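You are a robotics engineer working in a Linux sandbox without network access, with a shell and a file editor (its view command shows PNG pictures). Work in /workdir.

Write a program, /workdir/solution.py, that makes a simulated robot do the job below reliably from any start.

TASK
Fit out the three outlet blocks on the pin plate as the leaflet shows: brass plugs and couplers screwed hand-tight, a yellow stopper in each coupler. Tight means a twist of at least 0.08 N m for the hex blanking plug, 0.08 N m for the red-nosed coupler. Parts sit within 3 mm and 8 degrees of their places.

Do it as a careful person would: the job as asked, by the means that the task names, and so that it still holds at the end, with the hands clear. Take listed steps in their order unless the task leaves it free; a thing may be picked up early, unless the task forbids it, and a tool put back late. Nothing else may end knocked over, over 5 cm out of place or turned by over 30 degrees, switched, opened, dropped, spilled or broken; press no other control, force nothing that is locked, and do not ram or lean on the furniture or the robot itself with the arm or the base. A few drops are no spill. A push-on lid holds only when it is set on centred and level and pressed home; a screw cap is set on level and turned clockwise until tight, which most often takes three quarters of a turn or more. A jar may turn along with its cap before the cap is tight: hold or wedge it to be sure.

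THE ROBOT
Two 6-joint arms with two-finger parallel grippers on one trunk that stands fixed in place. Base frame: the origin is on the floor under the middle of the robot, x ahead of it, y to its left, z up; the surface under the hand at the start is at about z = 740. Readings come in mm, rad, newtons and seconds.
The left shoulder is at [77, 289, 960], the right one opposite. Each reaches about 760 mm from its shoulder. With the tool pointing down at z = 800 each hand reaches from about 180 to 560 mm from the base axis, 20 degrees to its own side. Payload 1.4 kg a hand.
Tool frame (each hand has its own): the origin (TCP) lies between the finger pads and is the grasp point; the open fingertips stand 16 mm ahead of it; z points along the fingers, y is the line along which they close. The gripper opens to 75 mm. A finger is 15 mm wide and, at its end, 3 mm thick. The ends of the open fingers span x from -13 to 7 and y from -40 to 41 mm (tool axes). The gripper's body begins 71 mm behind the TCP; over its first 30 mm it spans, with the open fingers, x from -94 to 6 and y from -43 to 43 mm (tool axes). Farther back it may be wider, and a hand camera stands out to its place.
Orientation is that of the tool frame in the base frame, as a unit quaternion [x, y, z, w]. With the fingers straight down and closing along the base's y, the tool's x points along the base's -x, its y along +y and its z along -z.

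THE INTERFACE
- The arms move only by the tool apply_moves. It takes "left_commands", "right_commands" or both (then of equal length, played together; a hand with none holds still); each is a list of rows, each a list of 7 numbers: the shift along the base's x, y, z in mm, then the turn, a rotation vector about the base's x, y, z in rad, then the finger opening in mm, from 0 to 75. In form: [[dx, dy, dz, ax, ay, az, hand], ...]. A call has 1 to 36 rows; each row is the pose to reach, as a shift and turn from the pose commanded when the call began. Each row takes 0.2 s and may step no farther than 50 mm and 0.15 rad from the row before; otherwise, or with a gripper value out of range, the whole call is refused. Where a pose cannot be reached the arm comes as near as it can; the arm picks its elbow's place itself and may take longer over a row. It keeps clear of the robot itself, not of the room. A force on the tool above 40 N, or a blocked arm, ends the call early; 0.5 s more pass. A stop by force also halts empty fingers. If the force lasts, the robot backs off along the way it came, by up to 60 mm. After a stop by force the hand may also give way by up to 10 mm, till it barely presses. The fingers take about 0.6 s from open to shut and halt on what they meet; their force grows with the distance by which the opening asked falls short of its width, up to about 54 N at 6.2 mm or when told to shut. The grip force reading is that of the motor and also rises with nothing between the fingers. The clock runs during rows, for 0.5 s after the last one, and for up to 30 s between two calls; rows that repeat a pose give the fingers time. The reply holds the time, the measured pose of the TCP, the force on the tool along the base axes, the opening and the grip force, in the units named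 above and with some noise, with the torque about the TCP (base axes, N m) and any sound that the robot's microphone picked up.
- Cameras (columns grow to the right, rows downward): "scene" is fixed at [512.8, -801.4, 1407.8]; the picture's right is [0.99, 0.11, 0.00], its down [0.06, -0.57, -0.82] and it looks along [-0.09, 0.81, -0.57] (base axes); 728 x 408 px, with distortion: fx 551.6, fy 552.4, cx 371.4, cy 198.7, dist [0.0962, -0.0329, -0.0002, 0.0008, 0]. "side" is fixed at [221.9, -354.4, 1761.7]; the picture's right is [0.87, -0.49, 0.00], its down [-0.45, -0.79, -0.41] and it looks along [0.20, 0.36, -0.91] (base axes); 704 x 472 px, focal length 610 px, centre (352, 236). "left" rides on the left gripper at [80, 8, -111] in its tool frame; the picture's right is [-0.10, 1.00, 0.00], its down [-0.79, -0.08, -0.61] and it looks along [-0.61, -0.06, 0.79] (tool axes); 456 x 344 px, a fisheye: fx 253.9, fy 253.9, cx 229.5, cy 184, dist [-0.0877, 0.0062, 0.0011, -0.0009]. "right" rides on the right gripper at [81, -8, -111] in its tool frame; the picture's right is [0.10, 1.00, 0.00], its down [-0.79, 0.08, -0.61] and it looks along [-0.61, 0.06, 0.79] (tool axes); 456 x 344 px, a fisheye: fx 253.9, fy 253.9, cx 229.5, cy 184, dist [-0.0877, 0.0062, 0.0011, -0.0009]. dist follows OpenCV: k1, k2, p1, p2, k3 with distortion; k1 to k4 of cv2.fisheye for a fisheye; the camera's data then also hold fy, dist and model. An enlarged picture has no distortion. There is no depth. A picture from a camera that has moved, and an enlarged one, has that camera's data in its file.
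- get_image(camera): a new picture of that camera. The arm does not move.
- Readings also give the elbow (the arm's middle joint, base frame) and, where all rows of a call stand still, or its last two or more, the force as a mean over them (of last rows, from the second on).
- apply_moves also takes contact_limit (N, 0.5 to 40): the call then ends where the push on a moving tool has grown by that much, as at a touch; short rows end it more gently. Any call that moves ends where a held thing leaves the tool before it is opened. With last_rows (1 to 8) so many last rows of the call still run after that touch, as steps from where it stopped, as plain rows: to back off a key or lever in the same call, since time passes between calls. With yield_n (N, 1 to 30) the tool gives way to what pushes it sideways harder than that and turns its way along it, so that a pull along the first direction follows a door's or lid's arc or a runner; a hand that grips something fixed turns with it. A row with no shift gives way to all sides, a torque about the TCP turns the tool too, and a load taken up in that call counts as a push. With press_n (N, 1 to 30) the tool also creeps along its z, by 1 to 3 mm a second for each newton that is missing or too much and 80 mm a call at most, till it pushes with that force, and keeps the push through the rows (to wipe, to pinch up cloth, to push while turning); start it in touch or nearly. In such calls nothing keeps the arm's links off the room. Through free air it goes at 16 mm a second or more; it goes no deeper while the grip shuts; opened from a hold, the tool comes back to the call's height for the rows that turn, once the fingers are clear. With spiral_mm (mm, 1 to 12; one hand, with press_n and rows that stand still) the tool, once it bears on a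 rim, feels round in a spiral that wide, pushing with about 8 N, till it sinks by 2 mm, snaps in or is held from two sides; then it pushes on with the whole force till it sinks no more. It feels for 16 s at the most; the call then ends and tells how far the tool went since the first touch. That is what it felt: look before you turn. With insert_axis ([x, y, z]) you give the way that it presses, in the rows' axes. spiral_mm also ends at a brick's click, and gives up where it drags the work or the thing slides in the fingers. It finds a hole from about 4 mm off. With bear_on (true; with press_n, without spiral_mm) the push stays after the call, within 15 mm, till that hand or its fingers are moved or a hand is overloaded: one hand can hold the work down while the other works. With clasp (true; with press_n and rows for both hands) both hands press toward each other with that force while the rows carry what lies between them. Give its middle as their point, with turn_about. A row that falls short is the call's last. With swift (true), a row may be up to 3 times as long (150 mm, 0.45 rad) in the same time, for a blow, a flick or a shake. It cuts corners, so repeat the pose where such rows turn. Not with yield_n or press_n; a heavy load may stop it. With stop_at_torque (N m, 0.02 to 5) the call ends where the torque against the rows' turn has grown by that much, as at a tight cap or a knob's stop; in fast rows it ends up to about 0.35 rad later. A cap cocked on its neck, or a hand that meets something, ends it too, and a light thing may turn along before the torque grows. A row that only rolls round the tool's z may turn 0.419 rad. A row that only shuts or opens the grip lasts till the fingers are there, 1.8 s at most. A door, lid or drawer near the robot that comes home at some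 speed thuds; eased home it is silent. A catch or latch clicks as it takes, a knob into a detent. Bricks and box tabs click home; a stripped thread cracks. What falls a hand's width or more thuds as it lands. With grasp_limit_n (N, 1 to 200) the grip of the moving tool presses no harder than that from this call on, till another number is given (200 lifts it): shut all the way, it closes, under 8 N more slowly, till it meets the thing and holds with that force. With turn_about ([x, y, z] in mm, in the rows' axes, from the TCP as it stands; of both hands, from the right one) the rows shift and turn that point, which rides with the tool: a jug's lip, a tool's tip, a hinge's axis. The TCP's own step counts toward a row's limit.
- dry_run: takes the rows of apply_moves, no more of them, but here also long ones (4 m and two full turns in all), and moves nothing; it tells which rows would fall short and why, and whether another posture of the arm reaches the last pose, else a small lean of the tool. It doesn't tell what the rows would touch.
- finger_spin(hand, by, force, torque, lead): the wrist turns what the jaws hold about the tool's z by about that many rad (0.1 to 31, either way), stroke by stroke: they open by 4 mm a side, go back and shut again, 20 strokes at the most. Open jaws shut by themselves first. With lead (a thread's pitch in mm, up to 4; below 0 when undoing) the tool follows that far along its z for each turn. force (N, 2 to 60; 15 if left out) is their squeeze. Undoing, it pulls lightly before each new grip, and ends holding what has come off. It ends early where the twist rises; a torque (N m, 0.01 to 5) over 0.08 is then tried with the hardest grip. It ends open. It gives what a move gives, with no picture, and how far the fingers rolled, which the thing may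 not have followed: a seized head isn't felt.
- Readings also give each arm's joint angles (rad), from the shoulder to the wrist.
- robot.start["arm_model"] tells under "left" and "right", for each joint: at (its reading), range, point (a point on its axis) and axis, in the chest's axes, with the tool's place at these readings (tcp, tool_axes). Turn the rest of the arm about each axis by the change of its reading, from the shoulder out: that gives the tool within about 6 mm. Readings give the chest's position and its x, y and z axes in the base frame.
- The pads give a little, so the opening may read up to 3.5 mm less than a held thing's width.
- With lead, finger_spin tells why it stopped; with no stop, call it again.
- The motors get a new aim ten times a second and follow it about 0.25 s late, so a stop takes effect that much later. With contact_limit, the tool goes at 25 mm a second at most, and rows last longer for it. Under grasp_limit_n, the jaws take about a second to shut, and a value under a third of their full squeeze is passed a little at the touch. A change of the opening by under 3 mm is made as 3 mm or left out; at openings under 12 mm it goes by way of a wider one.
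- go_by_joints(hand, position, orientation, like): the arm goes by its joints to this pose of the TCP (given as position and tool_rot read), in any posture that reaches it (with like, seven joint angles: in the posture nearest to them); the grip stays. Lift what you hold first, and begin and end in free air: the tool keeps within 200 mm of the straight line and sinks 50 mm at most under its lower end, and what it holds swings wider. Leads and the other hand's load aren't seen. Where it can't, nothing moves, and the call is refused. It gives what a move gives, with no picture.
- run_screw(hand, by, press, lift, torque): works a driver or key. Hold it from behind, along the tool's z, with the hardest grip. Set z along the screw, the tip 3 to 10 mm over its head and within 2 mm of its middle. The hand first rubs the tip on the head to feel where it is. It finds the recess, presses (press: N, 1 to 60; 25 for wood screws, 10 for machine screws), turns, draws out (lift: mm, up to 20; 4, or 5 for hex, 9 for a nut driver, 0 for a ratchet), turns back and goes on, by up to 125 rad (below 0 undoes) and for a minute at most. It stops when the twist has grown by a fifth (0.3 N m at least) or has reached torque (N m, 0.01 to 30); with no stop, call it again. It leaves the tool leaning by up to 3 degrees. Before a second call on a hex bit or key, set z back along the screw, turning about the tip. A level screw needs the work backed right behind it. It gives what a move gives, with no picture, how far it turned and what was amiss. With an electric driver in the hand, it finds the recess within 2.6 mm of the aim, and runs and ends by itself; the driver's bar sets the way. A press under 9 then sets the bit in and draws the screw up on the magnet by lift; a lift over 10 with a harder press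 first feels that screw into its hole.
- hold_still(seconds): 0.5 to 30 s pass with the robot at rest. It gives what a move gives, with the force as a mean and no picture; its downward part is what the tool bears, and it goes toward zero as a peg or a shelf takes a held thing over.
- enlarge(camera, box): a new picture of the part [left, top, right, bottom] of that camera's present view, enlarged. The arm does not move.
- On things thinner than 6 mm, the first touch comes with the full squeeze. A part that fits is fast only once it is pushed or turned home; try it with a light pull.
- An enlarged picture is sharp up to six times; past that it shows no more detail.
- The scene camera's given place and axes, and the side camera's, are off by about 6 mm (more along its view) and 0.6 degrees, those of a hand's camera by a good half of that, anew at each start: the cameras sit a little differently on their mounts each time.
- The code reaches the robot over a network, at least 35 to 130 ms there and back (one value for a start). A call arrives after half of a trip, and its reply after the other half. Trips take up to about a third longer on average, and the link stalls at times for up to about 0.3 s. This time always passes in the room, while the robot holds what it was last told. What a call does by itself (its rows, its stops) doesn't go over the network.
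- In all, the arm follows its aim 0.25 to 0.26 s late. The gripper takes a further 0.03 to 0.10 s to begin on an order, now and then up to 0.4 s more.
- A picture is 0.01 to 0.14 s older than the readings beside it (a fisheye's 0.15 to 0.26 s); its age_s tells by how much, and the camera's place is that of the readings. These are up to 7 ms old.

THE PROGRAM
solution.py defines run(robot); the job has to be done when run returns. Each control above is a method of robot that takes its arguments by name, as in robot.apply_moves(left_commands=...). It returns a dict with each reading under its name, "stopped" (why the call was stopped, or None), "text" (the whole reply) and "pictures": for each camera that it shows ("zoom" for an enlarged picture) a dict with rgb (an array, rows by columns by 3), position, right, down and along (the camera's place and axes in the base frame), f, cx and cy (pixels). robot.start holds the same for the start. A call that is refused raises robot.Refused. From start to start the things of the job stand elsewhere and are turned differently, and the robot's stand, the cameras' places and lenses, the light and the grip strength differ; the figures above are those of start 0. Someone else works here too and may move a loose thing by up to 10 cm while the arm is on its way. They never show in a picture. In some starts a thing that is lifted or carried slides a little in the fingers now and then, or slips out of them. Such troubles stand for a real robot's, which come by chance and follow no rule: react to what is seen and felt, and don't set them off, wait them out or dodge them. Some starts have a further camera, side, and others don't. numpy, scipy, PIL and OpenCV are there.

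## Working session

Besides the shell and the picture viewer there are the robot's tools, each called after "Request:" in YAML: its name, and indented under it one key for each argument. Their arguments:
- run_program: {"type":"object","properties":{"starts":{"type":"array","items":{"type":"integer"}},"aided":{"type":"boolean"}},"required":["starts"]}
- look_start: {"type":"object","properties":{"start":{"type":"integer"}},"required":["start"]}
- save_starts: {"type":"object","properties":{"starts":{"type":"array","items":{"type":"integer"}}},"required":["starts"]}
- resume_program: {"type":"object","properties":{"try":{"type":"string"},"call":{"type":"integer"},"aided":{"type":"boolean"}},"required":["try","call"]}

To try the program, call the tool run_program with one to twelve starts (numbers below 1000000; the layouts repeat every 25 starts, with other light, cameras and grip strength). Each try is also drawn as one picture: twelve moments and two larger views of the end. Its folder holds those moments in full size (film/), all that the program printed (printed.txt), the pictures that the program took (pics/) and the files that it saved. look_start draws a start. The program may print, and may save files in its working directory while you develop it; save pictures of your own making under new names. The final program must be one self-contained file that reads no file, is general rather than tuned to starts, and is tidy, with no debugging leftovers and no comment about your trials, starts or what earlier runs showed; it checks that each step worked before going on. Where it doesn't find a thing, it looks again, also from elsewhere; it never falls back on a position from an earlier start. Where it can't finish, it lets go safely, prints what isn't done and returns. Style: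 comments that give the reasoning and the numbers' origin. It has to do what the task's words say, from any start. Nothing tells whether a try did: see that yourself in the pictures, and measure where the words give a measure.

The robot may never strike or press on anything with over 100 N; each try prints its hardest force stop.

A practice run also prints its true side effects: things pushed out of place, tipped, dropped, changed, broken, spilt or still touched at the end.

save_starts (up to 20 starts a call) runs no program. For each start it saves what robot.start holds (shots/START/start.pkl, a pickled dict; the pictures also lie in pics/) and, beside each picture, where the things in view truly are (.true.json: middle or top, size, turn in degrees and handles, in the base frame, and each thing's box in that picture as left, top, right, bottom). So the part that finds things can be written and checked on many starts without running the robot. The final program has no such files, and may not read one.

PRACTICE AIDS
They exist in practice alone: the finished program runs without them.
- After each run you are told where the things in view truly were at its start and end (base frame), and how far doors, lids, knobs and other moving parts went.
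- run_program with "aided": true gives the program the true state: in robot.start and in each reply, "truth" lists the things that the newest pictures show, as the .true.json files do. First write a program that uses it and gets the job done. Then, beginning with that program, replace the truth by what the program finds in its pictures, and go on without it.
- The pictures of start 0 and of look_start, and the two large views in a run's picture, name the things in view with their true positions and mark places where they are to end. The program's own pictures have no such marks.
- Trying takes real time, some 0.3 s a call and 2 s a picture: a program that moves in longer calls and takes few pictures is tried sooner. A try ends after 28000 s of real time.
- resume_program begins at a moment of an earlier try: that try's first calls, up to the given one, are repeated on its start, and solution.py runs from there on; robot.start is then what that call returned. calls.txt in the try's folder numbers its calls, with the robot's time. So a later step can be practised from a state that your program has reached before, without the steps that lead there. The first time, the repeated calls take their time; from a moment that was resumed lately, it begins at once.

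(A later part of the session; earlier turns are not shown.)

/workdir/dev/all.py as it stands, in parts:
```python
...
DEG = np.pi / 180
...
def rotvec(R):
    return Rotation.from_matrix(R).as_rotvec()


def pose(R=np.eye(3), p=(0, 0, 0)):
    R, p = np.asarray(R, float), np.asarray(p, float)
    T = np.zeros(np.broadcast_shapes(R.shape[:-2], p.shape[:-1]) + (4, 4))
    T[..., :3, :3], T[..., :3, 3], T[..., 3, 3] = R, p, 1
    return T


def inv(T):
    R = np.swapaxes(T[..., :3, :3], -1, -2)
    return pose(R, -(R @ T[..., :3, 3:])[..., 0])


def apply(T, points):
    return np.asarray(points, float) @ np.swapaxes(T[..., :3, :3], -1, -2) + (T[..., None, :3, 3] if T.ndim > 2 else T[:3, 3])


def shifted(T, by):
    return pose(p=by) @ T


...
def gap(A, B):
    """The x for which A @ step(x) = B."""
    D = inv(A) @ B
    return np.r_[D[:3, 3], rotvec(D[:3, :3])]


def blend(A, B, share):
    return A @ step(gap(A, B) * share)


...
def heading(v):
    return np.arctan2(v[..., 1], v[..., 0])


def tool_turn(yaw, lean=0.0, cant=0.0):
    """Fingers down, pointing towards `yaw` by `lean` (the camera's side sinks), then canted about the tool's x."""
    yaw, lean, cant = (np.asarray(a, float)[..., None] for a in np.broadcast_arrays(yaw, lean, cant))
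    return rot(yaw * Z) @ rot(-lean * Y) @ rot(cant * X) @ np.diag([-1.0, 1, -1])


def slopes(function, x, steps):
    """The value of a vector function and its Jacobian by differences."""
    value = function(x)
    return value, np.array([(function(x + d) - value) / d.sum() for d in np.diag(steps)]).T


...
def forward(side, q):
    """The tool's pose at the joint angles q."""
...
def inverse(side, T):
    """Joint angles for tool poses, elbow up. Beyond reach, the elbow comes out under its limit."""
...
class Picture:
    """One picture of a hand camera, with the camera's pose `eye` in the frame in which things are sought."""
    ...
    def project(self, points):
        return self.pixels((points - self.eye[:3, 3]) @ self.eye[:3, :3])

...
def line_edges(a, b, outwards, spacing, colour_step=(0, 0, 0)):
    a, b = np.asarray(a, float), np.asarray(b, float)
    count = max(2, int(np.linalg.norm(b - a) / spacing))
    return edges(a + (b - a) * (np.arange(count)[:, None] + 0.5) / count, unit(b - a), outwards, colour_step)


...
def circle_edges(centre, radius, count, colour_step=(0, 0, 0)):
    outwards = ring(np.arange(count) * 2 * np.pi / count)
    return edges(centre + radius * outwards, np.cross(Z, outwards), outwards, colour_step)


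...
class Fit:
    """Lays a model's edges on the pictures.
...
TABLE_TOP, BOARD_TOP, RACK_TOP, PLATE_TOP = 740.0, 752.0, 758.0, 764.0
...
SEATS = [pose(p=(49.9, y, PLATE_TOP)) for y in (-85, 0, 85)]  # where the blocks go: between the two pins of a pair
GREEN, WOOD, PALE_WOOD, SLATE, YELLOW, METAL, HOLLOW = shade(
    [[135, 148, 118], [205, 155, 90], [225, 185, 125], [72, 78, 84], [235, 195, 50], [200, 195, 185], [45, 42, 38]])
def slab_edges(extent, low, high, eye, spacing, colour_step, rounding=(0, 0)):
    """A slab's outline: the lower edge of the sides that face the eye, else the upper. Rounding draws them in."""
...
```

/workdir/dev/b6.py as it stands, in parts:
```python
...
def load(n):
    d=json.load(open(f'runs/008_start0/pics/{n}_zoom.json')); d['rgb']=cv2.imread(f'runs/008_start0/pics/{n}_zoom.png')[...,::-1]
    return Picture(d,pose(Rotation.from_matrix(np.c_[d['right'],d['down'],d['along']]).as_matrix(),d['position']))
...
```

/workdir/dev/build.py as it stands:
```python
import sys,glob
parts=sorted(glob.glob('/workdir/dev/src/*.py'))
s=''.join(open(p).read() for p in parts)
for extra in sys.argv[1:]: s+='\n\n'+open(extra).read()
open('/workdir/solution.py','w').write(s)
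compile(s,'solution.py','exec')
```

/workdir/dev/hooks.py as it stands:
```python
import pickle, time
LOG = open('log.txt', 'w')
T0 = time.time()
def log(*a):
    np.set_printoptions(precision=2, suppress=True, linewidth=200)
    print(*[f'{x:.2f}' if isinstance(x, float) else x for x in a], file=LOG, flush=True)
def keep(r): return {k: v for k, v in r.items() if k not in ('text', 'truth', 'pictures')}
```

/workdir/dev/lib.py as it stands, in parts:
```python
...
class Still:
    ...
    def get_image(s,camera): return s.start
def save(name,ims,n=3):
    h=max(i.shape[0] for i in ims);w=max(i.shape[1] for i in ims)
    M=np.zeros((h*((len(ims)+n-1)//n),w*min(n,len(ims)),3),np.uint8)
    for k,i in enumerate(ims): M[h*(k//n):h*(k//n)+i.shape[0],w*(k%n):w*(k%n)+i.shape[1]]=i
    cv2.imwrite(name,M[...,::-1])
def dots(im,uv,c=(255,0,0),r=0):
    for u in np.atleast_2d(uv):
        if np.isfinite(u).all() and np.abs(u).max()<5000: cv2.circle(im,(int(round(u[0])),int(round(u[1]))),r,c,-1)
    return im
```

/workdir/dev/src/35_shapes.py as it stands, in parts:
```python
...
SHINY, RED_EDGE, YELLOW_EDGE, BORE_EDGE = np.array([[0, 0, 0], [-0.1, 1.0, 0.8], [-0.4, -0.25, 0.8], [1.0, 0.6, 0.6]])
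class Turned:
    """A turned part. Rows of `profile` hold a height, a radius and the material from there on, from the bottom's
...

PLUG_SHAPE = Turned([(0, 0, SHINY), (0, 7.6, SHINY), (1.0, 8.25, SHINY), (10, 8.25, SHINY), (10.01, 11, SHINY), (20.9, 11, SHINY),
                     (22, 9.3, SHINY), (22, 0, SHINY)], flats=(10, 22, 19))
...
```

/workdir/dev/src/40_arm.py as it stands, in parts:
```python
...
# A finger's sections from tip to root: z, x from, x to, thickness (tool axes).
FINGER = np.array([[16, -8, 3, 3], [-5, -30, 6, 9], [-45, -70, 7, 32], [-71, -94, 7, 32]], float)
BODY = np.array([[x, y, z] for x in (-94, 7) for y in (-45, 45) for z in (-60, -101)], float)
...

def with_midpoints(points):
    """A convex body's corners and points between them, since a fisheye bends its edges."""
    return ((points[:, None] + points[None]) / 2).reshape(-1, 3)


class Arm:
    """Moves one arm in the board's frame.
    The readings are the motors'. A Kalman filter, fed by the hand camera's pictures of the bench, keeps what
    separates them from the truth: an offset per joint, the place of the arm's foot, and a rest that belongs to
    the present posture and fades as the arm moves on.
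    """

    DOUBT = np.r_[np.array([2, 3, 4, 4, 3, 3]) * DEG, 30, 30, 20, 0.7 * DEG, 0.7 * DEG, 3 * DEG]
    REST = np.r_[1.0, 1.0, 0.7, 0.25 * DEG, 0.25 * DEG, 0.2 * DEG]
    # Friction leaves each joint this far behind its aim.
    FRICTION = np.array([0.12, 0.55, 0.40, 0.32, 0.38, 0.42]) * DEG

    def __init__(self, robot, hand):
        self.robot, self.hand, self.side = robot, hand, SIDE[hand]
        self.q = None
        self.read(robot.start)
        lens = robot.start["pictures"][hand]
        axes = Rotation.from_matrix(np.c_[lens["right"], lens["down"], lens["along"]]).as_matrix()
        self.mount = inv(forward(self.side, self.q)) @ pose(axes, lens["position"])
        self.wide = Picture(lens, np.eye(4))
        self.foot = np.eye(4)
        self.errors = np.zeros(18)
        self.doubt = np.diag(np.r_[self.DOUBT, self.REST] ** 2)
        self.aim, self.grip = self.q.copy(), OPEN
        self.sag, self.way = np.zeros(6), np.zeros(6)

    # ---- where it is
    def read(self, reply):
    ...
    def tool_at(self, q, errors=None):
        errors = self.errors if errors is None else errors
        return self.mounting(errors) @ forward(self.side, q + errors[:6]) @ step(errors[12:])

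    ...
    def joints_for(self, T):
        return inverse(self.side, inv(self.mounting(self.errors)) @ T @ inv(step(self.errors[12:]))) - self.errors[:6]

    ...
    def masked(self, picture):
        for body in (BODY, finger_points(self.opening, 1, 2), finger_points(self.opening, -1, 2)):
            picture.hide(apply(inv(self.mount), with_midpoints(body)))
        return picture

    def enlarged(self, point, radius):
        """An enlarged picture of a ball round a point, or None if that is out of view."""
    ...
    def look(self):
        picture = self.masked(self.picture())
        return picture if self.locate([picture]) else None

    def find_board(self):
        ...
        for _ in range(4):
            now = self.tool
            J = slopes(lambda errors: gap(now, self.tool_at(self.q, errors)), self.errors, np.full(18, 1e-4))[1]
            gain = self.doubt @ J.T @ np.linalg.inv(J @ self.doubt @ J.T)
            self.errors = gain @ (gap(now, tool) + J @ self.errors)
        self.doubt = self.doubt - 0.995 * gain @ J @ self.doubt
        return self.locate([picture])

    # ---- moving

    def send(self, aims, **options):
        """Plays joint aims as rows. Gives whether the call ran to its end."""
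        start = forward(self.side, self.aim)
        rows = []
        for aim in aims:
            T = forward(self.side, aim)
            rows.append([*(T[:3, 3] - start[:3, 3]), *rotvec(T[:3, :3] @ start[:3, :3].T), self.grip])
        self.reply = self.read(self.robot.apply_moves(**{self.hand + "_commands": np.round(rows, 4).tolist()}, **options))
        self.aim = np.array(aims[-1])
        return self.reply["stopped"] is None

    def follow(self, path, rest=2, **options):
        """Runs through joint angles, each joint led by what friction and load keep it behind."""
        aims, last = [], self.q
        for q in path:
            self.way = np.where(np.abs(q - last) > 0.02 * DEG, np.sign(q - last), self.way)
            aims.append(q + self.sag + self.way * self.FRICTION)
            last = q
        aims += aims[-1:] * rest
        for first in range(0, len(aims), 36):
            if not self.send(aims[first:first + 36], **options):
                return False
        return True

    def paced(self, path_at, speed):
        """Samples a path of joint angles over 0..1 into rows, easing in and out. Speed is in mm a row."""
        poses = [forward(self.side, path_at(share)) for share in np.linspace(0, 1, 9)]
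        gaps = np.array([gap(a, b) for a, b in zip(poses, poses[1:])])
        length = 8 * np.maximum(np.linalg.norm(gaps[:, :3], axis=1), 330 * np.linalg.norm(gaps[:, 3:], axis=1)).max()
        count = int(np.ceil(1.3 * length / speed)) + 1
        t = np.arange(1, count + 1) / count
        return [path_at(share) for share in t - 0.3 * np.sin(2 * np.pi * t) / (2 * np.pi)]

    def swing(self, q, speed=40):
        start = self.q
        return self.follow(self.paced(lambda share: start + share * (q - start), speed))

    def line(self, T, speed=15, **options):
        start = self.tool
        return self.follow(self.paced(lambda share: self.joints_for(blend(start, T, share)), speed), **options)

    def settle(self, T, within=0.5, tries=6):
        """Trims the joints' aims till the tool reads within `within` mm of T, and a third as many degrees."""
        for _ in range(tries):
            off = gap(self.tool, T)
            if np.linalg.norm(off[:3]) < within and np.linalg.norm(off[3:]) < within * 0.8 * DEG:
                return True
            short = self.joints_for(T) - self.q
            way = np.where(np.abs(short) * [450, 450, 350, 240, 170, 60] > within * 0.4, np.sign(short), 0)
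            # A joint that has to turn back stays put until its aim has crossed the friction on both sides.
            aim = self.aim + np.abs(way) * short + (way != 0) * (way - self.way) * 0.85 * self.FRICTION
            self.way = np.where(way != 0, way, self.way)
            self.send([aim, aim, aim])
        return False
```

View /tmp/m.png

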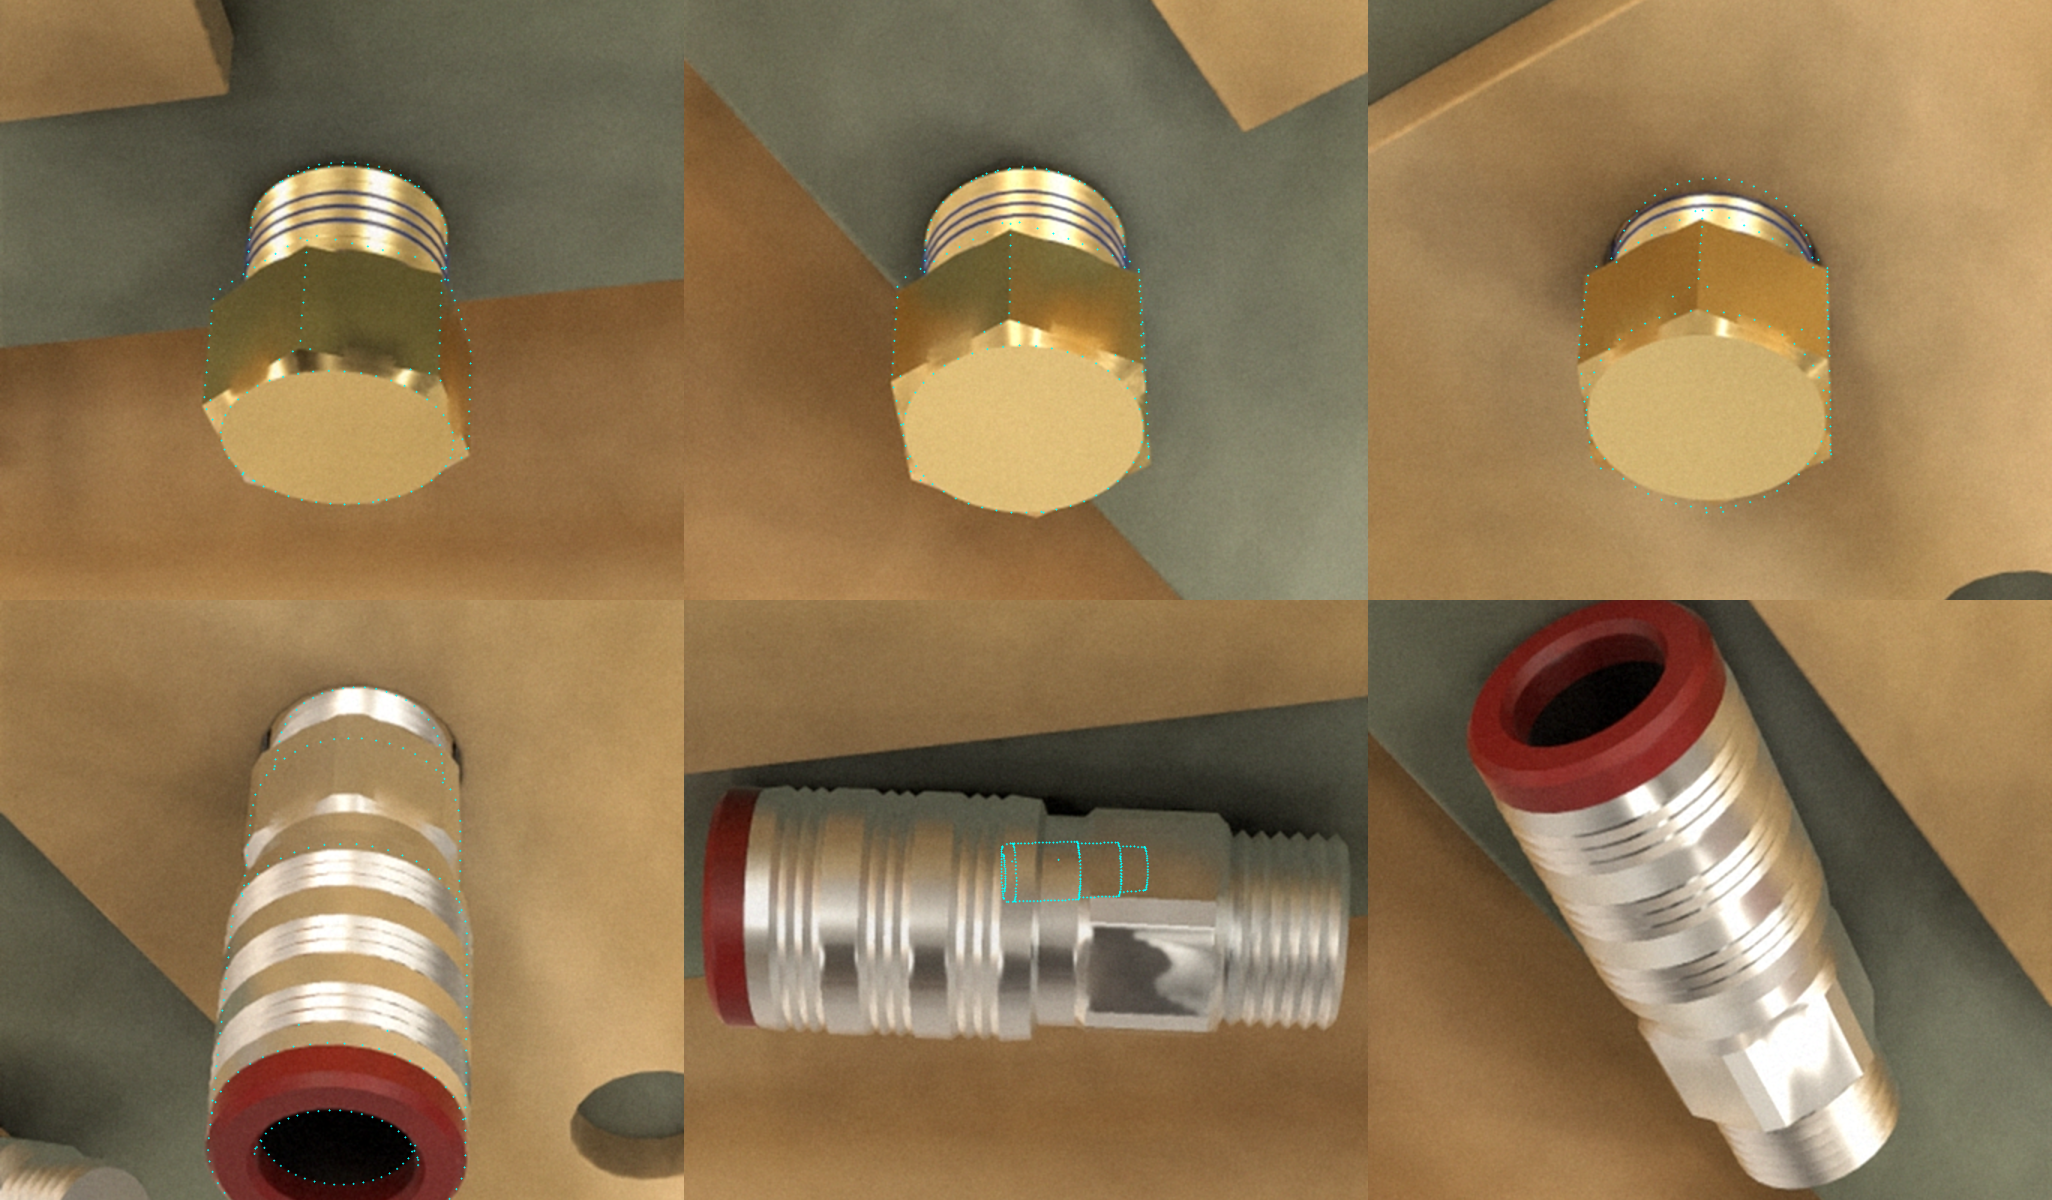

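```bash
cd /workdir && python3 - <<'E'
s=open('dev/src/35_shapes.py').read()
i=s.index('PLUG_SHAPE')
s=s[:i]+'''PLUG_SHAPE = Turned([(0, 0, SHINY), (0, 7.5, SHINY), (1.0, 8.15, SHINY), (10, 8.15, SHINY), (10.01, 9.6, SHINY), (10.9, 11, SHINY),
                     (20.8, 11, SHINY), (22, 9.3, SHINY), (22, 0, SHINY)], flats=(10, 22, 19))
COUPLER_SHAPE = Turned([(0, 0, SHINY), (0, 7.2, SHINY), (0.8, 7.9, SHINY), (9.6, 7.9, SHINY), (9.6, 9, SHINY), (21, 9, SHINY), (24.7, 8.5, SHINY), (24.7, 10, SHINY),
                        (47.2, 10, RED_EDGE), (47.21, 9.7, RED_EDGE), (49.2, 9.7, RED_EDGE), (50, 8.9, RED_EDGE), (50, 6.3, RED_EDGE), (47.2, 6.0, SHINY), (30, 6.0, SHINY), (30, 0, SHINY)])
STOPPER_SHAPE = Turned([(0, 0, YELLOW_EDGE), (0, 6, YELLOW_EDGE), (8, 6, YELLOW_EDGE), (8, 8.7, YELLOW_EDGE), (18, 8.7, YELLOW_EDGE), (19, 7.7, YELLOW_EDGE), (19, 0, YELLOW_EDGE)])


class Block:
    """An outlet block: its inlet points to -x."""

    HALF, HEIGHT = np.array([38, 25.5]), 26.0
    PORTS = np.array([[-20, 0, HEIGHT], [20, 0, HEIGHT]])
    HOLES = np.array([[x, y, HEIGHT] for x in (-31.5, 31.5) for y in (-19, 19)])

    def outline(self, eye):
        (x, y), top = self.HALF, self.HEIGHT
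        rows = [slab_edges((-x, x, -y, y), top, top, eye, 2, SHINY)]
        rows += [circle_edges(hole, 2.3, 12, METAL - HOLLOW) for hole in self.HOLES]
        rows += [circle_edges(port, 9, 28) for port in self.PORTS]
        for side in (-1, 1):
            if side * eye[1] > y + 10:
                rows.append(line_edges((-x, side * y, 0), (x, side * y, 0), side * Y, 3))
        return np.concatenate(rows)


BLOCK_SHAPE = Block()
'''
open('dev/src/35_shapes.py','w').write(s)
s=open('dev/src/40_arm.py').read()
s=s.replace("FINGER = np.array([[16, -8, 3, 3], [-5, -30, 6, 9], [-45, -70, 7, 32], [-71, -94, 7, 32]], float)",
"FINGER = np.array([[16, -6, 6.3, 3], [-10, -30, 6.3, 7], [-33, -51, 6.3, 15], [-44, -66, 6.3, 19], [-54, -95, 6.3, 22], [-71, -95, 6.3, 22]])")
s=s.replace("    FRICTION = np.array([0.12, 0.55, 0.40, 0.32, 0.38, 0.42]) * DEG\n","    FRICTION = np.array([0.15, 0.60, 0.35, 0.30, 0.30, 0.35]) * DEG\n    STIFFNESS = np.array([80, 80, 80, 10, 10, 10])  # N m for each rad that a joint is short of its aim\n")
s=s.replace("        self.sag, self.way = np.zeros(6), np.zeros(6)\n","        self.bias, self.way = np.zeros(6), np.zeros(6)\n        self.load, self.lost_aim = 0.0, False\n")
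i=s.index('    # ---- moving')
s=s[:i]+'''    # ---- moving

    def jacobian(self, q, point=(0, 0, 0)):
        """How a point of the tool shifts and the tool turns, in the board's axes, for each joint's turn."""
        back = self.tool_at(q)[:3, :3].T

        def state(q):
            T = self.tool_at(q)
            return np.r_[apply(T, point), cv2.Rodrigues(T[:3, :3] @ back)[0].ravel()]
        return slopes(state, q, np.full(6, 1e-4))[1]

    def strain(self, q, force, torque=(0, 0, 0), point=(0, 0, 0)):
        """How far the aims must lead the joints for the tool to exert this force (N) and torque (N m) at a point."""
        return self.jacobian(q, point).T @ np.r_[np.asarray(force) / 1000, torque] / self.STIFFNESS

    def send(self, aims, **options):
        """Plays joint aims as rows. Gives whether they ran to their end."""
        steps = [self.aim]
        for aim in aims:
            x = gap(forward(self.side, steps[-1]), forward(self.side, aim))
            count = int(max(np.linalg.norm(x[:3]) / 46, np.linalg.norm(x[3:]) / 0.14)) + 1
            steps += list(np.linspace(steps[-1], aim, count + 1)[1:])
        for first in range(1, len(steps), 36):
            start = forward(self.side, self.aim)
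            rows = [[*(T[:3, 3] - start[:3, 3]), *rotvec(T[:3, :3] @ start[:3, :3].T), self.grip]
                    for T in (forward(self.side, aim) for aim in steps[first:first + 36])]
            self.reply = self.read(self.robot.apply_moves(**{self.hand + "_commands": np.round(rows, 5).tolist()}, **options))
            self.aim = steps[first:first + 36][-1]
            if self.reply["stopped"] is not None:
                self.aim, self.lost_aim = self.q.copy(), True
                return False
        return True

    def follow(self, path, lead=None, rest=2, **options):
        """Runs through joint angles, each joint led by what friction and load keep it behind, and by `lead`."""
        aims, last = [], self.q
        for i, q in enumerate(path):
            self.way = np.where(np.abs(q - last) > 0.02 * DEG, np.sign(q - last), self.way)
            aims.append(q + self.bias + self.way * self.FRICTION + (0 if lead is None else lead[i]))
            if self.load:
                aims[-1] += self.strain(q, self.load * Z)
            last = q
        return self.send(aims + aims[-1:] * rest, **options)

    def paced(self, path_at, speed):
        """Samples a path of joint angles over 0..1 into rows, easing in and out. Speed is in mm a row."""
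        poses = [forward(self.side, path_at(share)) for share in np.linspace(0, 1, 9)]
        gaps = np.array([gap(a, b) for a, b in zip(poses, poses[1:])])
        length = 8 * np.maximum(np.linalg.norm(gaps[:, :3], axis=1), 330 * np.linalg.norm(gaps[:, 3:], axis=1)).max()
        count = int(np.ceil(1.3 * length / speed)) + 1
        t = np.arange(1, count + 1) / count
        return [path_at(share) for share in t - 0.3 * np.sin(2 * np.pi * t) / (2 * np.pi)]

    def swing(self, q, speed=34):
        start = self.q
        done = self.follow(self.paced(lambda share: start + share * (q - start), speed))
        if done and self.lost_aim:
            self.aim, self.lost_aim = self.aim - (q - self.q), False
        elif done:
            self.bias += 0.2 * (q - self.q)
        return done

    def line(self, T, speed=15, **options):
        start = self.tool
        return self.follow(self.paced(lambda share: self.joints_for(blend(start, T, share)), speed), **options)

    def trim(self, T, point=(0, 0, 0), within=0.4, tries=6):
        """Brings a point of the tool over its place at the pose T, and the tool to T's heading.

        The big joints stick and then slip by millimetres, so the wrist alone does this. That tilts the tool by a
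        third of a degree for each mm.
        """
        for _ in range(tries):
            now = self.tool
            off = np.r_[(apply(T, point) - apply(now, point))[:2], rotvec(T[:3, :3] @ now[:3, :3].T)[2]]
            if np.linalg.norm(off[:2]) < within and abs(off[2]) < within * 1.5 * DEG:
                return True
            J = self.jacobian(self.q, point)[[0, 1, 5], 3:] * [[1], [1], [30]]
            short = np.linalg.solve(J.T @ J + 25 * np.eye(3), J.T @ (off * [1, 1, 30]))
            way = np.sign(short) * (np.abs(short) * [240, 170, 38] > 0.5 * within)
            aim = self.aim.copy()
            aim[3:] += np.abs(way) * (short + (way - self.way[3:]) * 0.7 * self.FRICTION[3:])
            self.way[3:] = np.where(way != 0, way, self.way[3:])
            self.send([aim, aim])
        return False

    def set_grip(self, opening, rows=3, **options):
        self.grip = opening
        return self.send([self.aim] * rows, **options)

    def press(self, T, force, point=(0, 0, 0), speed=2, rest=2):
        """Goes straight to T while the force that the tool exerts at a point builds up."""
        start = self.tool
        path = self.paced(lambda share: self.joints_for(blend(start, T, share)), speed)
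        lead = self.strain(path[-1], force, point=point)
        return self.follow(path + path[-1:] * 3, [0 * lead] * len(path) + [lead / 3, 2 * lead / 3, lead], rest)
'''
open('dev/src/40_arm.py','w').write(s)
E
cat > dev/xhelp.py <<'E'
PICS = []
def snap(A, point, r, tag):
    z = A.enlarged(point, r)
    if z is not None: PICS.append(dict(tag=tag, rgb=z.rgb, f=z.focal[0], cx=z.centre[0] + .5, cy=z.centre[1] + .5, eye=z.eye, tool=A.tool, mount=A.mount, opening=A.opening, hand=A.hand)); pickle.dump(PICS, open('zooms.pkl', 'wb'))
    return z
def things(A, name):
    r = A.robot.get_image(camera='side' if 'side' in A.robot.start['pictures'] else 'scene')
    return [(tuple(np.array(t['centre']) - BOARD0), t['yaw'], t['tilt']) for t in r['truth'] if t['name'].startswith(name)]
def setup(robot):
    global BOARD0
    L, R = Arm(robot, 'left'), Arm(robot, 'right')
    BOARD0 = np.array([t for t in robot.start['truth'] if 'board' in t['name']][0]['centre']) * [1, 1, 0]
    for A, B in ((L, R), (R, L)):
        B.swing(inverse(B.side, pose(tool_turn(0), [250, 450 * B.side, 1000])))
        A.swing(inverse(A.side, pose(tool_turn(0), [330, 150 * A.side, 960])))
        log('board', A.find_board(), A.fit.count, A.fit.share)
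        for p, a in (((-20, 80, 900), (-.7, .2)), ((0, 120, 880), (.5, .3))):
            A.swing(A.joints_for(pose(tool_turn(a[0] * A.side, a[1]), np.array(p) * [1, A.side, 1]))); A.look()
        for o in (75, 40, 20):
            A.set_grip(o, 4); snap(A, apply(A.tool, [0, 0, 5]), o / 2 + 12, 'fingers')
    return L, R
def park(A): A.swing(inverse(A.side, pose(tool_turn(0), [250, 450 * A.side, 1000])))
def inhand(A, shape, held, r=34, tag='held'):
    z = snap(A, apply(A.tool @ held, [0, 0, getattr(shape, 'length', 52) / 2]), r, tag)
    A.masked(z); z.eye = A.mount
    fit = Fit([z], shape.outline, held, np.diag([2, 2, 2, .04, .04, .1]), (24, 16, 10, 6, 4, 3))
    log('  inhand', fit.count, fit.share, gap(held, fit.pose)[:3], np.degrees(gap(held, fit.pose)[3:]), A.opening)
    return fit.pose
def state(A, held, goal, tag):
    x = gap(goal, A.tool @ held); now = A.tool @ held
    log(' ', tag, (now - goal)[:3, 3], 'tilt', np.degrees(now[:2, 2]), 'yaw %.1f' % np.degrees(heading(now[:3, 0])), 'F', A.force, 'T', A.torque, 'lag', np.degrees(A.aim - A.q), 'w %.1f' % A.opening, A.reply['stopped'] or '', [l for l in A.reply['text'].split('\n') if 'sound' in l or 'heard' in l])
def grab(A, T, opening):
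    A.grip = opening
    A.swing(A.joints_for(shifted(T, (0, 0, 70)))); A.look()
    A.line(shifted(T, (0, 0, 25))); A.look(); A.trim(T)
    A.line(T, 8); log('  at grasp', gap(T, A.tool)[:3]); A.trim(T, within=.8)
    A.set_grip(0, 4); at = A.tool; log('  closed', A.opening, A.reply[A.hand + '_gripper_force'], gap(T, at)[:3])
    return at
E
cat > dev/e4.py <<'E'
def run(robot):
    L, R = setup(robot); park(R)
    for src, seat, lean in (((85, 200), 2, .25), ((85, 287), 1, .35)):
        B = pose(p=(*src, BOARD_TOP))
        T = B @ pose(tool_turn(0, lean), (0, 0, 17)) @ pose(p=(0, 0, -4))
        at = grab(L, T, 72); held = inv(at) @ B
        L.load = 2.6; L.line(shifted(T, (0, 0, 60))); log('  lifted', gap(shifted(T, (0, 0, 60)), L.tool)[:3], L.force)
        held = inhand(L, BLOCK_SHAPE, held, 55)
        G = SEATS[seat]; goal = G @ inv(held)
        L.swing(L.joints_for(shifted(goal, (0, 0, 40)))); L.look(); state(L, held, G, 'above')
        L.line(shifted(goal, (0, 0, 13)), 8); L.look(); state(L, held, G, 'hover')
        L.trim(goal, held[:3, 3]); state(L, held, G, 'trim'); L.look(); state(L, held, G, 'seen')
        L.trim(goal, held[:3, 3]); state(L, held, G, 'trim')
        for dz in (9, 6, 3, 0):
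            L.line(shifted(goal, (0, 0, dz)), 2); state(L, held, G, f'down {dz}')
        L.press(goal, -8 * Z, held[:3, 3]); state(L, held, G, 'press'); inhand(L, BLOCK_SHAPE, held, 55)
        L.load = 0; L.follow([L.q]); L.set_grip(72); state(L, held, G, 'open')
        L.line(shifted(L.tool, (0, 0, 50))); L.look(); snap(L, G[:3, 3] + 26 * Z, 50, 'seated')
    park(L)
    log(things(L, 'twin'), things(L, 'pin'))
E
python3 dev/build.py dev/hooks.py dev/xhelp.py dev/e4.py
```

```text
(no output)
```

Request:
run_program:
  starts: [0]
  aided: true

```text
start 0: the program crashed; ended at 0 s after 0 calls; force stops 0; side effects: none; picture: runs/011_start0/film.png
truly, at the start (base frame, mm): twin-port outlet block middle [468.0, 235.0, 765.0], turned 0.0 degrees; yellow dust stopper middle [225.0, -190.0, 749.0], turned -95.0 degrees; twin-port outlet block middle [468.0, 322.0, 765.0], turned 0.0 degrees; yellow dust stopper middle [310.0, -195.0, 761.0], turned -90.0 degrees; twin-port outlet block middle [267.0, 216.0, 765.0], turned 33.0 degrees; yellow dust stopper middle [310.0, -250.0, 761.0], turned -90.0 degrees; hex blanking plug middle [544.0, -7.0, 763.0], turned 80.0 degrees; red-nosed coupler middle [551.0, -169.0, 760.0], turned 86.0 degrees; hex blanking plug middle [532.0, -111.0, 763.0], turned 153.0 degrees; red-nosed coupler middle [480.0, -195.0, 777.0], turned -90.0 degrees; hex blanking plug middle [395.0, -250.0, 763.0], turned -90.0 degrees; red-nosed coupler middle [527.0, -251.0, 762.0], turned -11.0 degrees; outlet parts board middle [395.0, 35.0, 749.0], turned -90.0 degrees; pin plate middle [437.0, 35.0, 762.0], turned -90.0 degrees; outlet block leaflet middle [730.0, 12.0, 873.0], turned -83.0 degrees
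truly, at the end (base frame, mm): twin-port outlet block middle [468.0, 235.0, 765.0], turned 0.0 degrees; yellow dust stopper middle [225.0, -190.0, 749.0], turned -95.0 degrees; twin-port outlet block middle [468.0, 322.0, 765.0], turned 0.0 degrees; yellow dust stopper middle [310.0, -195.0, 761.0], turned -90.0 degrees; twin-port outlet block middle [267.0, 216.0, 765.0], turned 33.0 degrees; yellow dust stopper middle [310.0, -250.0, 761.0], turned -90.0 degrees; hex blanking plug middle [544.0, -7.0, 763.0], turned 80.0 degrees; red-nosed coupler middle [551.0, -169.0, 760.0], turned 86.0 degrees; hex blanking plug middle [532.0, -111.0, 763.0], turned 153.0 degrees; red-nosed coupler middle [480.0, -195.0, 777.0], turned -90.0 degrees; hex blanking plug middle [395.0, -250.0, 763.0], turned -90.0 degrees; red-nosed coupler middle [527.0, -251.0, 762.0], turned -11.0 degrees; outlet parts board middle [395.0, 35.0, 749.0], turned -90.0 degrees; pin plate middle [437.0, 35.0, 762.0], turned -90.0 degrees; outlet block leaflet middle [730.0, 12.0, 873.0], turned -83.0 degrees
Traceback (most recent call last):
  File "solution.py", line 450, in <module>
    class Block:
  File "solution.py", line 455, in Block
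    HOLES = np.array([[x, y, HEIGHT] for x in (-31.5, 31.5) for y in (-19, 19)])
                             ^^^^^^
NameError: name 'HEIGHT' is not defined
```

```bash
cd /workdir && cat runs/011_start0/log.txt; tail -3 runs/011_start0/calls.txt
```

```text
cat: runs/011_start0/log.txt: No such file or directory
tail: cannot open 'runs/011_start0/calls.txt' for reading: No such file or directory
```

```bash
cd /workdir && sed -i 's/HOLES = np.array(\[\[x, y, HEIGHT\]/HOLES = np.array([[x, y, 26]/' dev/src/35_shapes.py && cat >> dev/build.py <<'E'
import os; os.chdir('/tmp'); exec(compile(s,'solution.py','exec'),{'__name__':'x'})
E
python3 dev/build.py dev/hooks.py dev/xhelp.py dev/e4.py
```

```text
(no output)
```

Request:
run_program:
  starts: [0]
  aided: true

```text
start 0: the program ran to its end; ended at 140 s after 106 calls; force stops 0; side effects: none; picture: runs/012_start0/film.png
truly, at the start (base frame, mm): twin-port outlet block middle [468.0, 235.0, 765.0], turned 0.0 degrees; yellow dust stopper middle [225.0, -190.0, 749.0], turned -95.0 degrees; twin-port outlet block middle [468.0, 322.0, 765.0], turned 0.0 degrees; yellow dust stopper middle [310.0, -195.0, 761.0], turned -90.0 degrees; twin-port outlet block middle [267.0, 216.0, 765.0], turned 33.0 degrees; yellow dust stopper middle [310.0, -250.0, 761.0], turned -90.0 degrees; hex blanking plug middle [544.0, -7.0, 763.0], turned 80.0 degrees; red-nosed coupler middle [551.0, -169.0, 760.0], turned 86.0 degrees; hex blanking plug middle [532.0, -111.0, 763.0], turned 153.0 degrees; red-nosed coupler middle [480.0, -195.0, 777.0], turned -90.0 degrees; hex blanking plug middle [395.0, -250.0, 763.0], turned -90.0 degrees; red-nosed coupler middle [527.0, -251.0, 762.0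], turned -11.0 degrees; outlet parts board middle [395.0, 35.0, 749.0], turned -90.0 degrees; pin plate middle [437.0, 35.0, 762.0], turned -90.0 degrees; outlet block leaflet middle [730.0, 12.0, 873.0], turned -83.0 degrees
truly, at the end (base frame, mm): twin-port outlet block middle [433.0, 119.0, 776.0], turned 1.0 degrees; yellow dust stopper middle [225.0, -190.0, 749.0], turned -95.0 degrees; twin-port outlet block middle [433.0, 35.0, 776.0], turned 0.0 degrees; yellow dust stopper middle [310.0, -195.0, 761.0], turned -90.0 degrees; twin-port outlet block middle [267.0, 216.0, 765.0], turned 33.0 degrees; yellow dust stopper middle [310.0, -250.0, 761.0], turned -90.0 degrees; hex blanking plug middle [544.0, -7.0, 763.0], turned 80.0 degrees; red-nosed coupler middle [551.0, -169.0, 760.0], turned 86.0 degrees; hex blanking plug middle [532.0, -111.0, 763.0], turned 153.0 degrees; red-nosed coupler middle [480.0, -195.0, 777.0], turned -90.0 degrees; hex blanking plug middle [395.0, -250.0, 763.0], turned -90.0 degrees; red-nosed coupler middle [527.0, -251.0, 762.0], turned -12.0 degrees
```

```bash
cd /workdir && cat runs/012_start0/log.txt; tail -3 runs/012_start0/calls.txt
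```

```text
board True 489 0.80
board True 536 0.88
  at grasp [-1.01  0.88 -0.87]
  closed 50.70 54.00 [0.34 0.08 2.03]
  lifted [ 2.03 -0.46  1.32] [ 0.6   0.11 -4.01]
  inhand 121 0.78 [ 0.93  0.48 -0.24] [-0.47 -0.25 -0.4 ] 50.70
  above [ 2.69  2.55 41.61] tilt [-0.08  0.01] yaw 0.2 F [-1.82  1.04 -2.6 ] T [-0.05 -0.01  0.01] lag [ 0.51 -0.03 -0.61 -0.15  0.61  0.55] w 50.7  []
  hover [ 0.62  0.06 13.8 ] tilt [-0.06  0.08] yaw 0.3 F [-0.33  0.53 -1.53] T [-0.05  0.01 -0.03] lag [ 0.2  -0.08 -0.13 -0.44  0.28 -0.  ] w 50.7  []
  trim [-0.55  0.46 11.63] tilt [-0.21 -0.04] yaw 0.2 F [-0.1  0.6 -2.8] T [0.01 0.   0.01] lag [ 0.14 -0.03 -0.78 -0.21  0.22  0.08] w 50.7  []
  seen [-0.68  0.16 12.07] tilt [0.09 0.02] yaw 0.2 F [-0.1  0.6 -2.8] T [0.01 0.   0.01] lag [ 0.14 -0.03 -0.78 -0.21  0.22  0.08] w 50.7  []
  trim [-1.19 -1.5  10.61] tilt [0.36 0.46] yaw 0.1 F [ 0.7 -0.2 -2.2] T [ 0.   -0.01  0.  ] lag [ 0.18 -0.34 -0.56  0.14  0.07  0.04] w 50.7  []
  down 9 [-0.34  0.22  9.12] tilt [-0.13 -0.03] yaw -0.2 F [ 0.01  0.41 -1.92] T [-0.02  0.04  0.  ] lag [ 0.2   0.07 -0.38 -0.4   0.39 -0.18] w 50.7  []
  down 6 [0.66 0.16 5.87] tilt [-0.15 -0.12] yaw 0.1 F [-1.85  0.73 -2.04] T [-0.03  0.01 -0.04] lag [ 0.21 -0.16 -0.74 -0.55  0.25  0.31] w 50.7  []
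  down 3 [ 1.2  -0.69  3.23] tilt [-0.28 -0.  ] yaw 0.0 F [-0.42  0.53 -1.84] T [ 0.    0.01 -0.02] lag [ 0.16 -0.14  0.02 -0.46 -0.31  0.27] w 50.7  []
  down 0 [ 0.43 -0.45 -0.32] tilt [-0.06 -0.15] yaw -0.2 F [-0.28  0.4  -1.71] T [ 0.04 -0.02  0.04] lag [ 0.12 -0.26  0.11 -0.66 -0.31 -0.24] w 50.7  []
  press [ 0.29 -0.44 -1.25] tilt [0.04 0.12] yaw 0.1 F [1.83 0.35 3.61] T [-0.16  0.17 -0.05] lag [-0.04  0.8   1.32  0.27 -0.2   0.24] w 50.7  []
  inhand 128 0.82 [-0.78  0.12  0.56] [0.32 0.3  0.33] 50.70
  open [ 0.72 -0.9  -0.46] tilt [-0.09  0.26] yaw 0.3 F [ 1.24 -0.48  0.02] T [ 0.02  0.01 -0.02] lag [-0.06 -0.44  0.33 -0.35 -0.16  0.14] w 71.8  []
  at grasp [-0.83  0.42 -0.63]
  closed 50.70 54.40 [-0.79  0.35 -0.33]
  lifted [0.42 0.22 2.24] [-0.62  0.15 -3.7 ]
  inhand 122 0.79 [ 1.96  0.89 -0.56] [-0.19 -0.09 -0.22] 50.70
  above [-0.32  3.26 38.73] tilt [0.3  0.21] yaw -0.0 F [-2.44  1.91 -2.68] T [-0.01  0.01 -0.04] lag [ 0.27  0.07 -1.56  0.12  0.71  0.52] w 50.7  []
  hover [ 0.84  0.25 14.45] tilt [0.17 0.24] yaw 0.1 F [-0.32  0.54 -1.79] T [-0.02  0.04 -0.02] lag [ 0.34 -0.06 -0.16 -1.02  0.84  0.32] w 50.7  []
  trim [-0.15  0.   10.27] tilt [0.01 0.22] yaw 0.1 F [-0.7  0.2 -2.2] T [ 0.03  0.03 -0.01] lag [ 0.24 -0.22 -0.94 -0.51  0.67  0.25] w 50.7  []
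  seen [-0.19  0.17 10.  ] tilt [0.11 0.23] yaw 0.1 F [-0.7  0.2 -2.2] T [ 0.03  0.03 -0.01] lag [ 0.24 -0.22 -0.94 -0.51  0.67  0.25] w 50.7  []
  trim [-0.19  0.17 10.  ] tilt [0.11 0.23] yaw 0.1 F [-0.7  0.2 -2.2] T [ 0.03  0.03 -0.01] lag [ 0.24 -0.22 -0.94 -0.51  0.67  0.25] w 50.7  []
  down 9 [ 2.84 -1.46 10.16] tilt [-0.58  0.37] yaw 0.2 F [-0.23  0.2  -2.36] T [-0.03  0.01 -0.03] lag [ 0.22 -0.01 -1.09 -0.17  0.48  0.22] w 50.7  []
  down 6 [0.29 0.82 5.86] tilt [-0.37 -0.02] yaw -0.0 F [ 1.36 -0.43 -2.22] T [0.02 0.01 0.04] lag [ 0.19  0.23 -1.09 -0.07  0.34 -0.29] w 50.7  []
  down 3 [ 0.68 -0.41  4.34] tilt [-0.15  0.17] yaw -0.2 F [-0.86  0.84 -1.97] T [ 0.    0.02 -0.04] lag [ 0.21  0.12 -1.19  0.    0.06  0.5 ] w 50.7  []
  down 0 [ 0.95  0.16 -0.13] tilt [-0.29 -0.09] yaw 0.3 F [ 0.6  -0.28 -1.89] T [0.03 0.   0.01] lag [ 0.15 -0.09 -0.48 -0.53  0.22  0.03] w 50.7  []
  press [-0.58  0.74 -2.35] tilt [ 0.06 -0.14] yaw 0.1 F [0.79 1.22 4.85] T [-0.12  0.04  0.01] lag [ 0.19  2.3   0.8   1.74 -0.72 -0.45] w 50.7  []
  inhand 119 0.78 [-0.79 -0.05  0.45] [0.07 0.34 0.17] 50.70
  open [-1.58  1.23 -3.45] tilt [ 0.27 -0.29] yaw 0.0 F [-0.92  0.94  0.52] T [-0.04  0.01  0.02] lag [ 0.17  0.65 -0.01  0.28 -0.17 -0.29] w 71.8  []
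[((np.float64(38.0), np.float64(84.0), np.float64(776.0)), 1.0, 0), ((np.float64(38.0), np.float64(0.0), np.float64(776.0)), 0.0, 0), ((np.float64(-128.0), np.float64(181.0), np.float64(765.0)), 33.0, 0)] []
104 140.3 s apply_moves
105 140.4 s get_image
106 140.5 s get_image
```

```bash
cd /workdir && cat > dev/b7.py <<'E'
exec(open('/workdir/dev/lib.py').read())
Zs=pickle.load(open('runs/012_start0/zooms.pkl','rb'))
ims=[]
for d in Zs[:6]+Zs[6:9]:
    P=Picture(d,d['mount']); im=(255*(P.rgb/255)**.7).astype(np.uint8)
    if d['tag']=='fingers':
      for s in (-1,1):
        y=s*d['opening']/2
        for a,b in (((6.3,y,16),(6.3,y,-30)),((6.3,y,16),(-6,y,16)),((-6,y,16),(-30,y,-10)),((6.3,y+3*s,16),(6.3,y+7*s,-10))):
            dots(im,P.project(np.linspace(a,b,14)),(0,255,255))
    ims.append(im)
save('/tmp/m.png',ims,3)
E
python3 dev/b7.py
```

```text
(no output)
```

View /tmp/m.png

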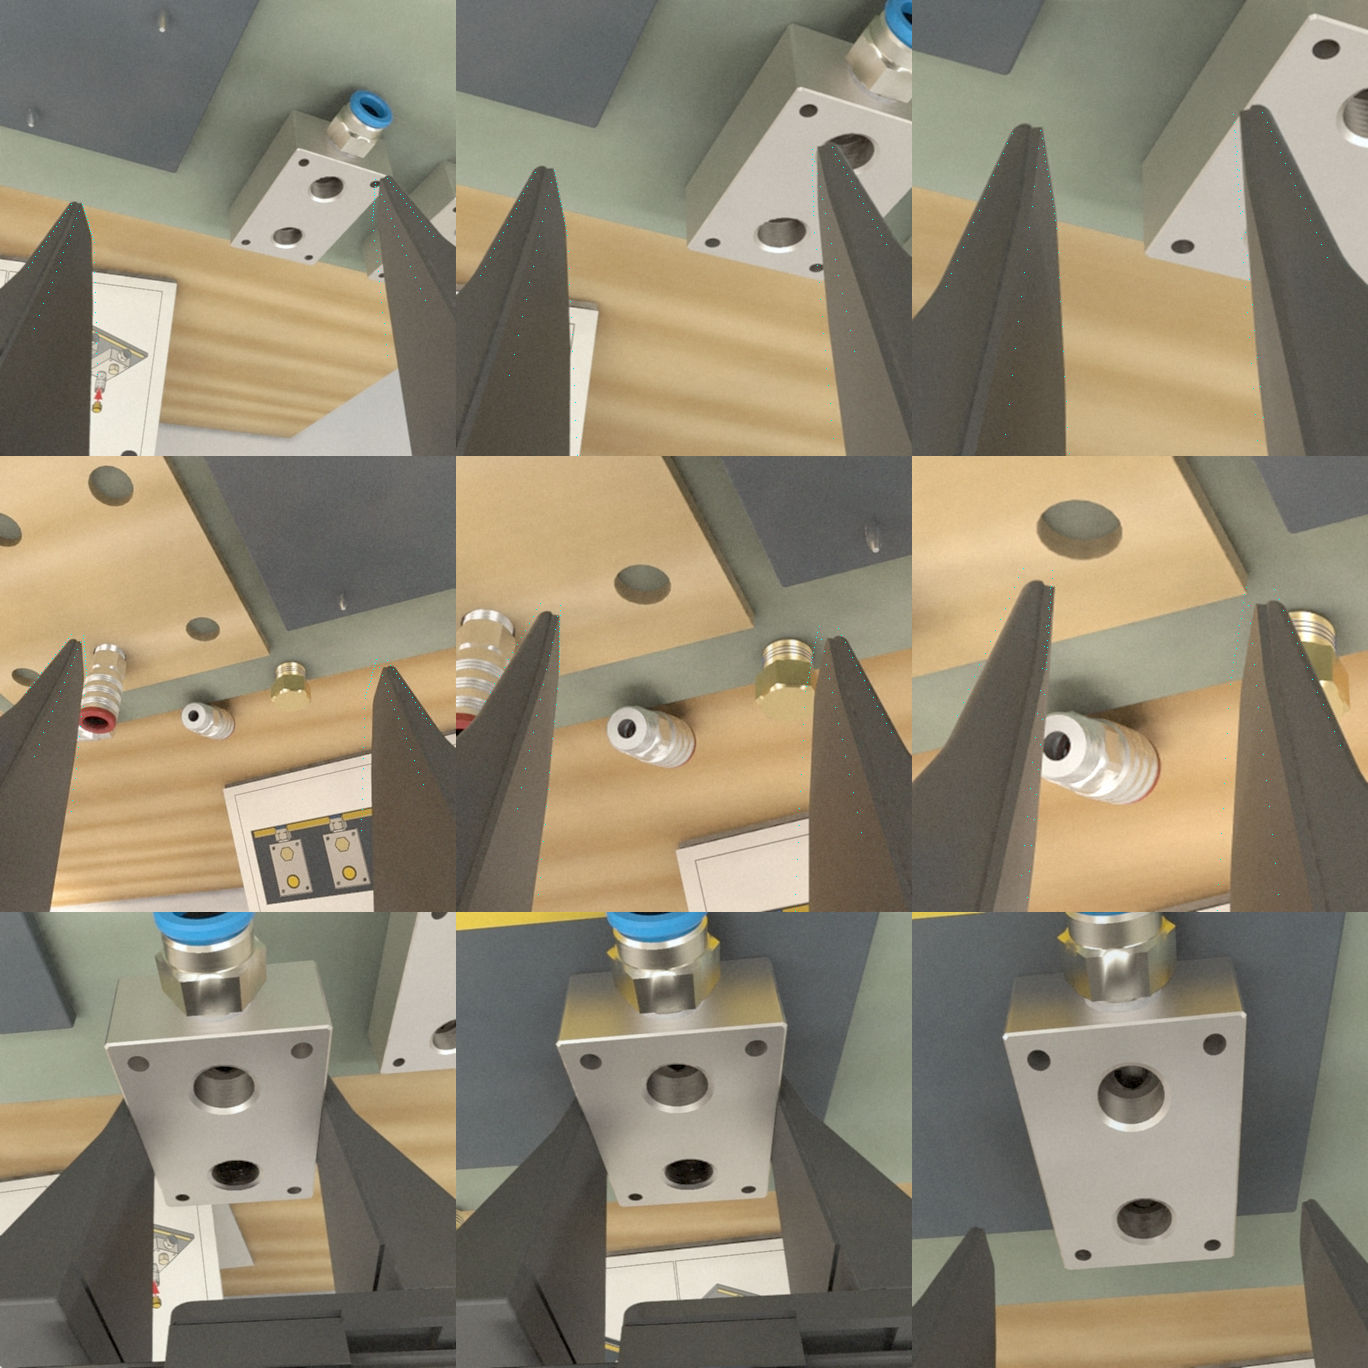

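```bash
cd /workdir && python3 - <<'E'
s=open('dev/src/40_arm.py').read()
s=s.replace('''def with_midpoints''','''def fingertip_edges(opening):
    """The fingertips' outline as the hand camera sees it: the pad's slant and end, the tip and the back."""
    rows = []
    for side in (-1, 1):
        corners = np.array([[-21, 0, 0], [-6, 0, 16], [5.8, 0, 16], [5.8, 2.8, 16], [6.3, 3.4, 14], [6.3, 6.6, -6]])
        corners = (corners + opening / 2 * Y) * [1, side, 1]
        for i, outwards, spacing in ((0, -side * Y, 1.5), (1, -side * Y, 1), (2, Z + X, 0.35), (4, side * Y, 1.2)):
            rows.append(line_edges(corners[i], corners[i + 1], outwards, spacing))
    return np.concatenate(rows)


def with_midpoints''')
open('dev/src/40_arm.py','w').write(s)
E
cat > dev/b7.py <<'E'
exec(open('/workdir/dev/lib.py').read())
Zs=pickle.load(open('runs/012_start0/zooms.pkl','rb'))
ims=[]
for d in Zs[:6]:
    P=Picture(d,d['mount']); im=(255*(P.rgb/255)**.7).astype(np.uint8)
    f=Fit([P],lambda e:fingertip_edges(d['opening']),np.eye(4),np.diag([4,4,4,1,1,1])[:,:3],(26,18,12,8,5,3,3))
    print(d['hand'],d['opening'],f.count,round(f.share,2),f.pose[:3,3],np.sqrt(np.diag(f.spread))[:3])
    if d['opening']<30:
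        k=3; big=cv2.resize(im,None,fx=k,fy=k,interpolation=cv2.INTER_CUBIC)
        dots(big,(P.project(apply(f.pose,fingertip_edges(d['opening'])[:,:3]))+.5)*k-.5,(0,255,255),1); ims.append(big[280:900])
save('/tmp/m.png',ims,1)
E
python3 dev/b7.py
```

```text
left 75.1 55 0.57 [ 1.91  0.52 -2.01] [0.05 0.03 0.1 ]
left 40.0 67 0.68 [ 2.05  0.5  -2.05] [0.05 0.01 0.1 ]
left 20.0 58 0.59 [ 2.29  0.55 -2.33] [0.06 0.01 0.11]
right 75.1 63 0.66 [ 1.22  0.51 -4.73] [0.04 0.02 0.09]
right 40.0 58 0.59 [ 1.42  0.39 -4.98] [0.05 0.01 0.11]
right 20.0 55 0.56 [ 1.61  0.44 -4.99] [0.07 0.01 0.13]
```

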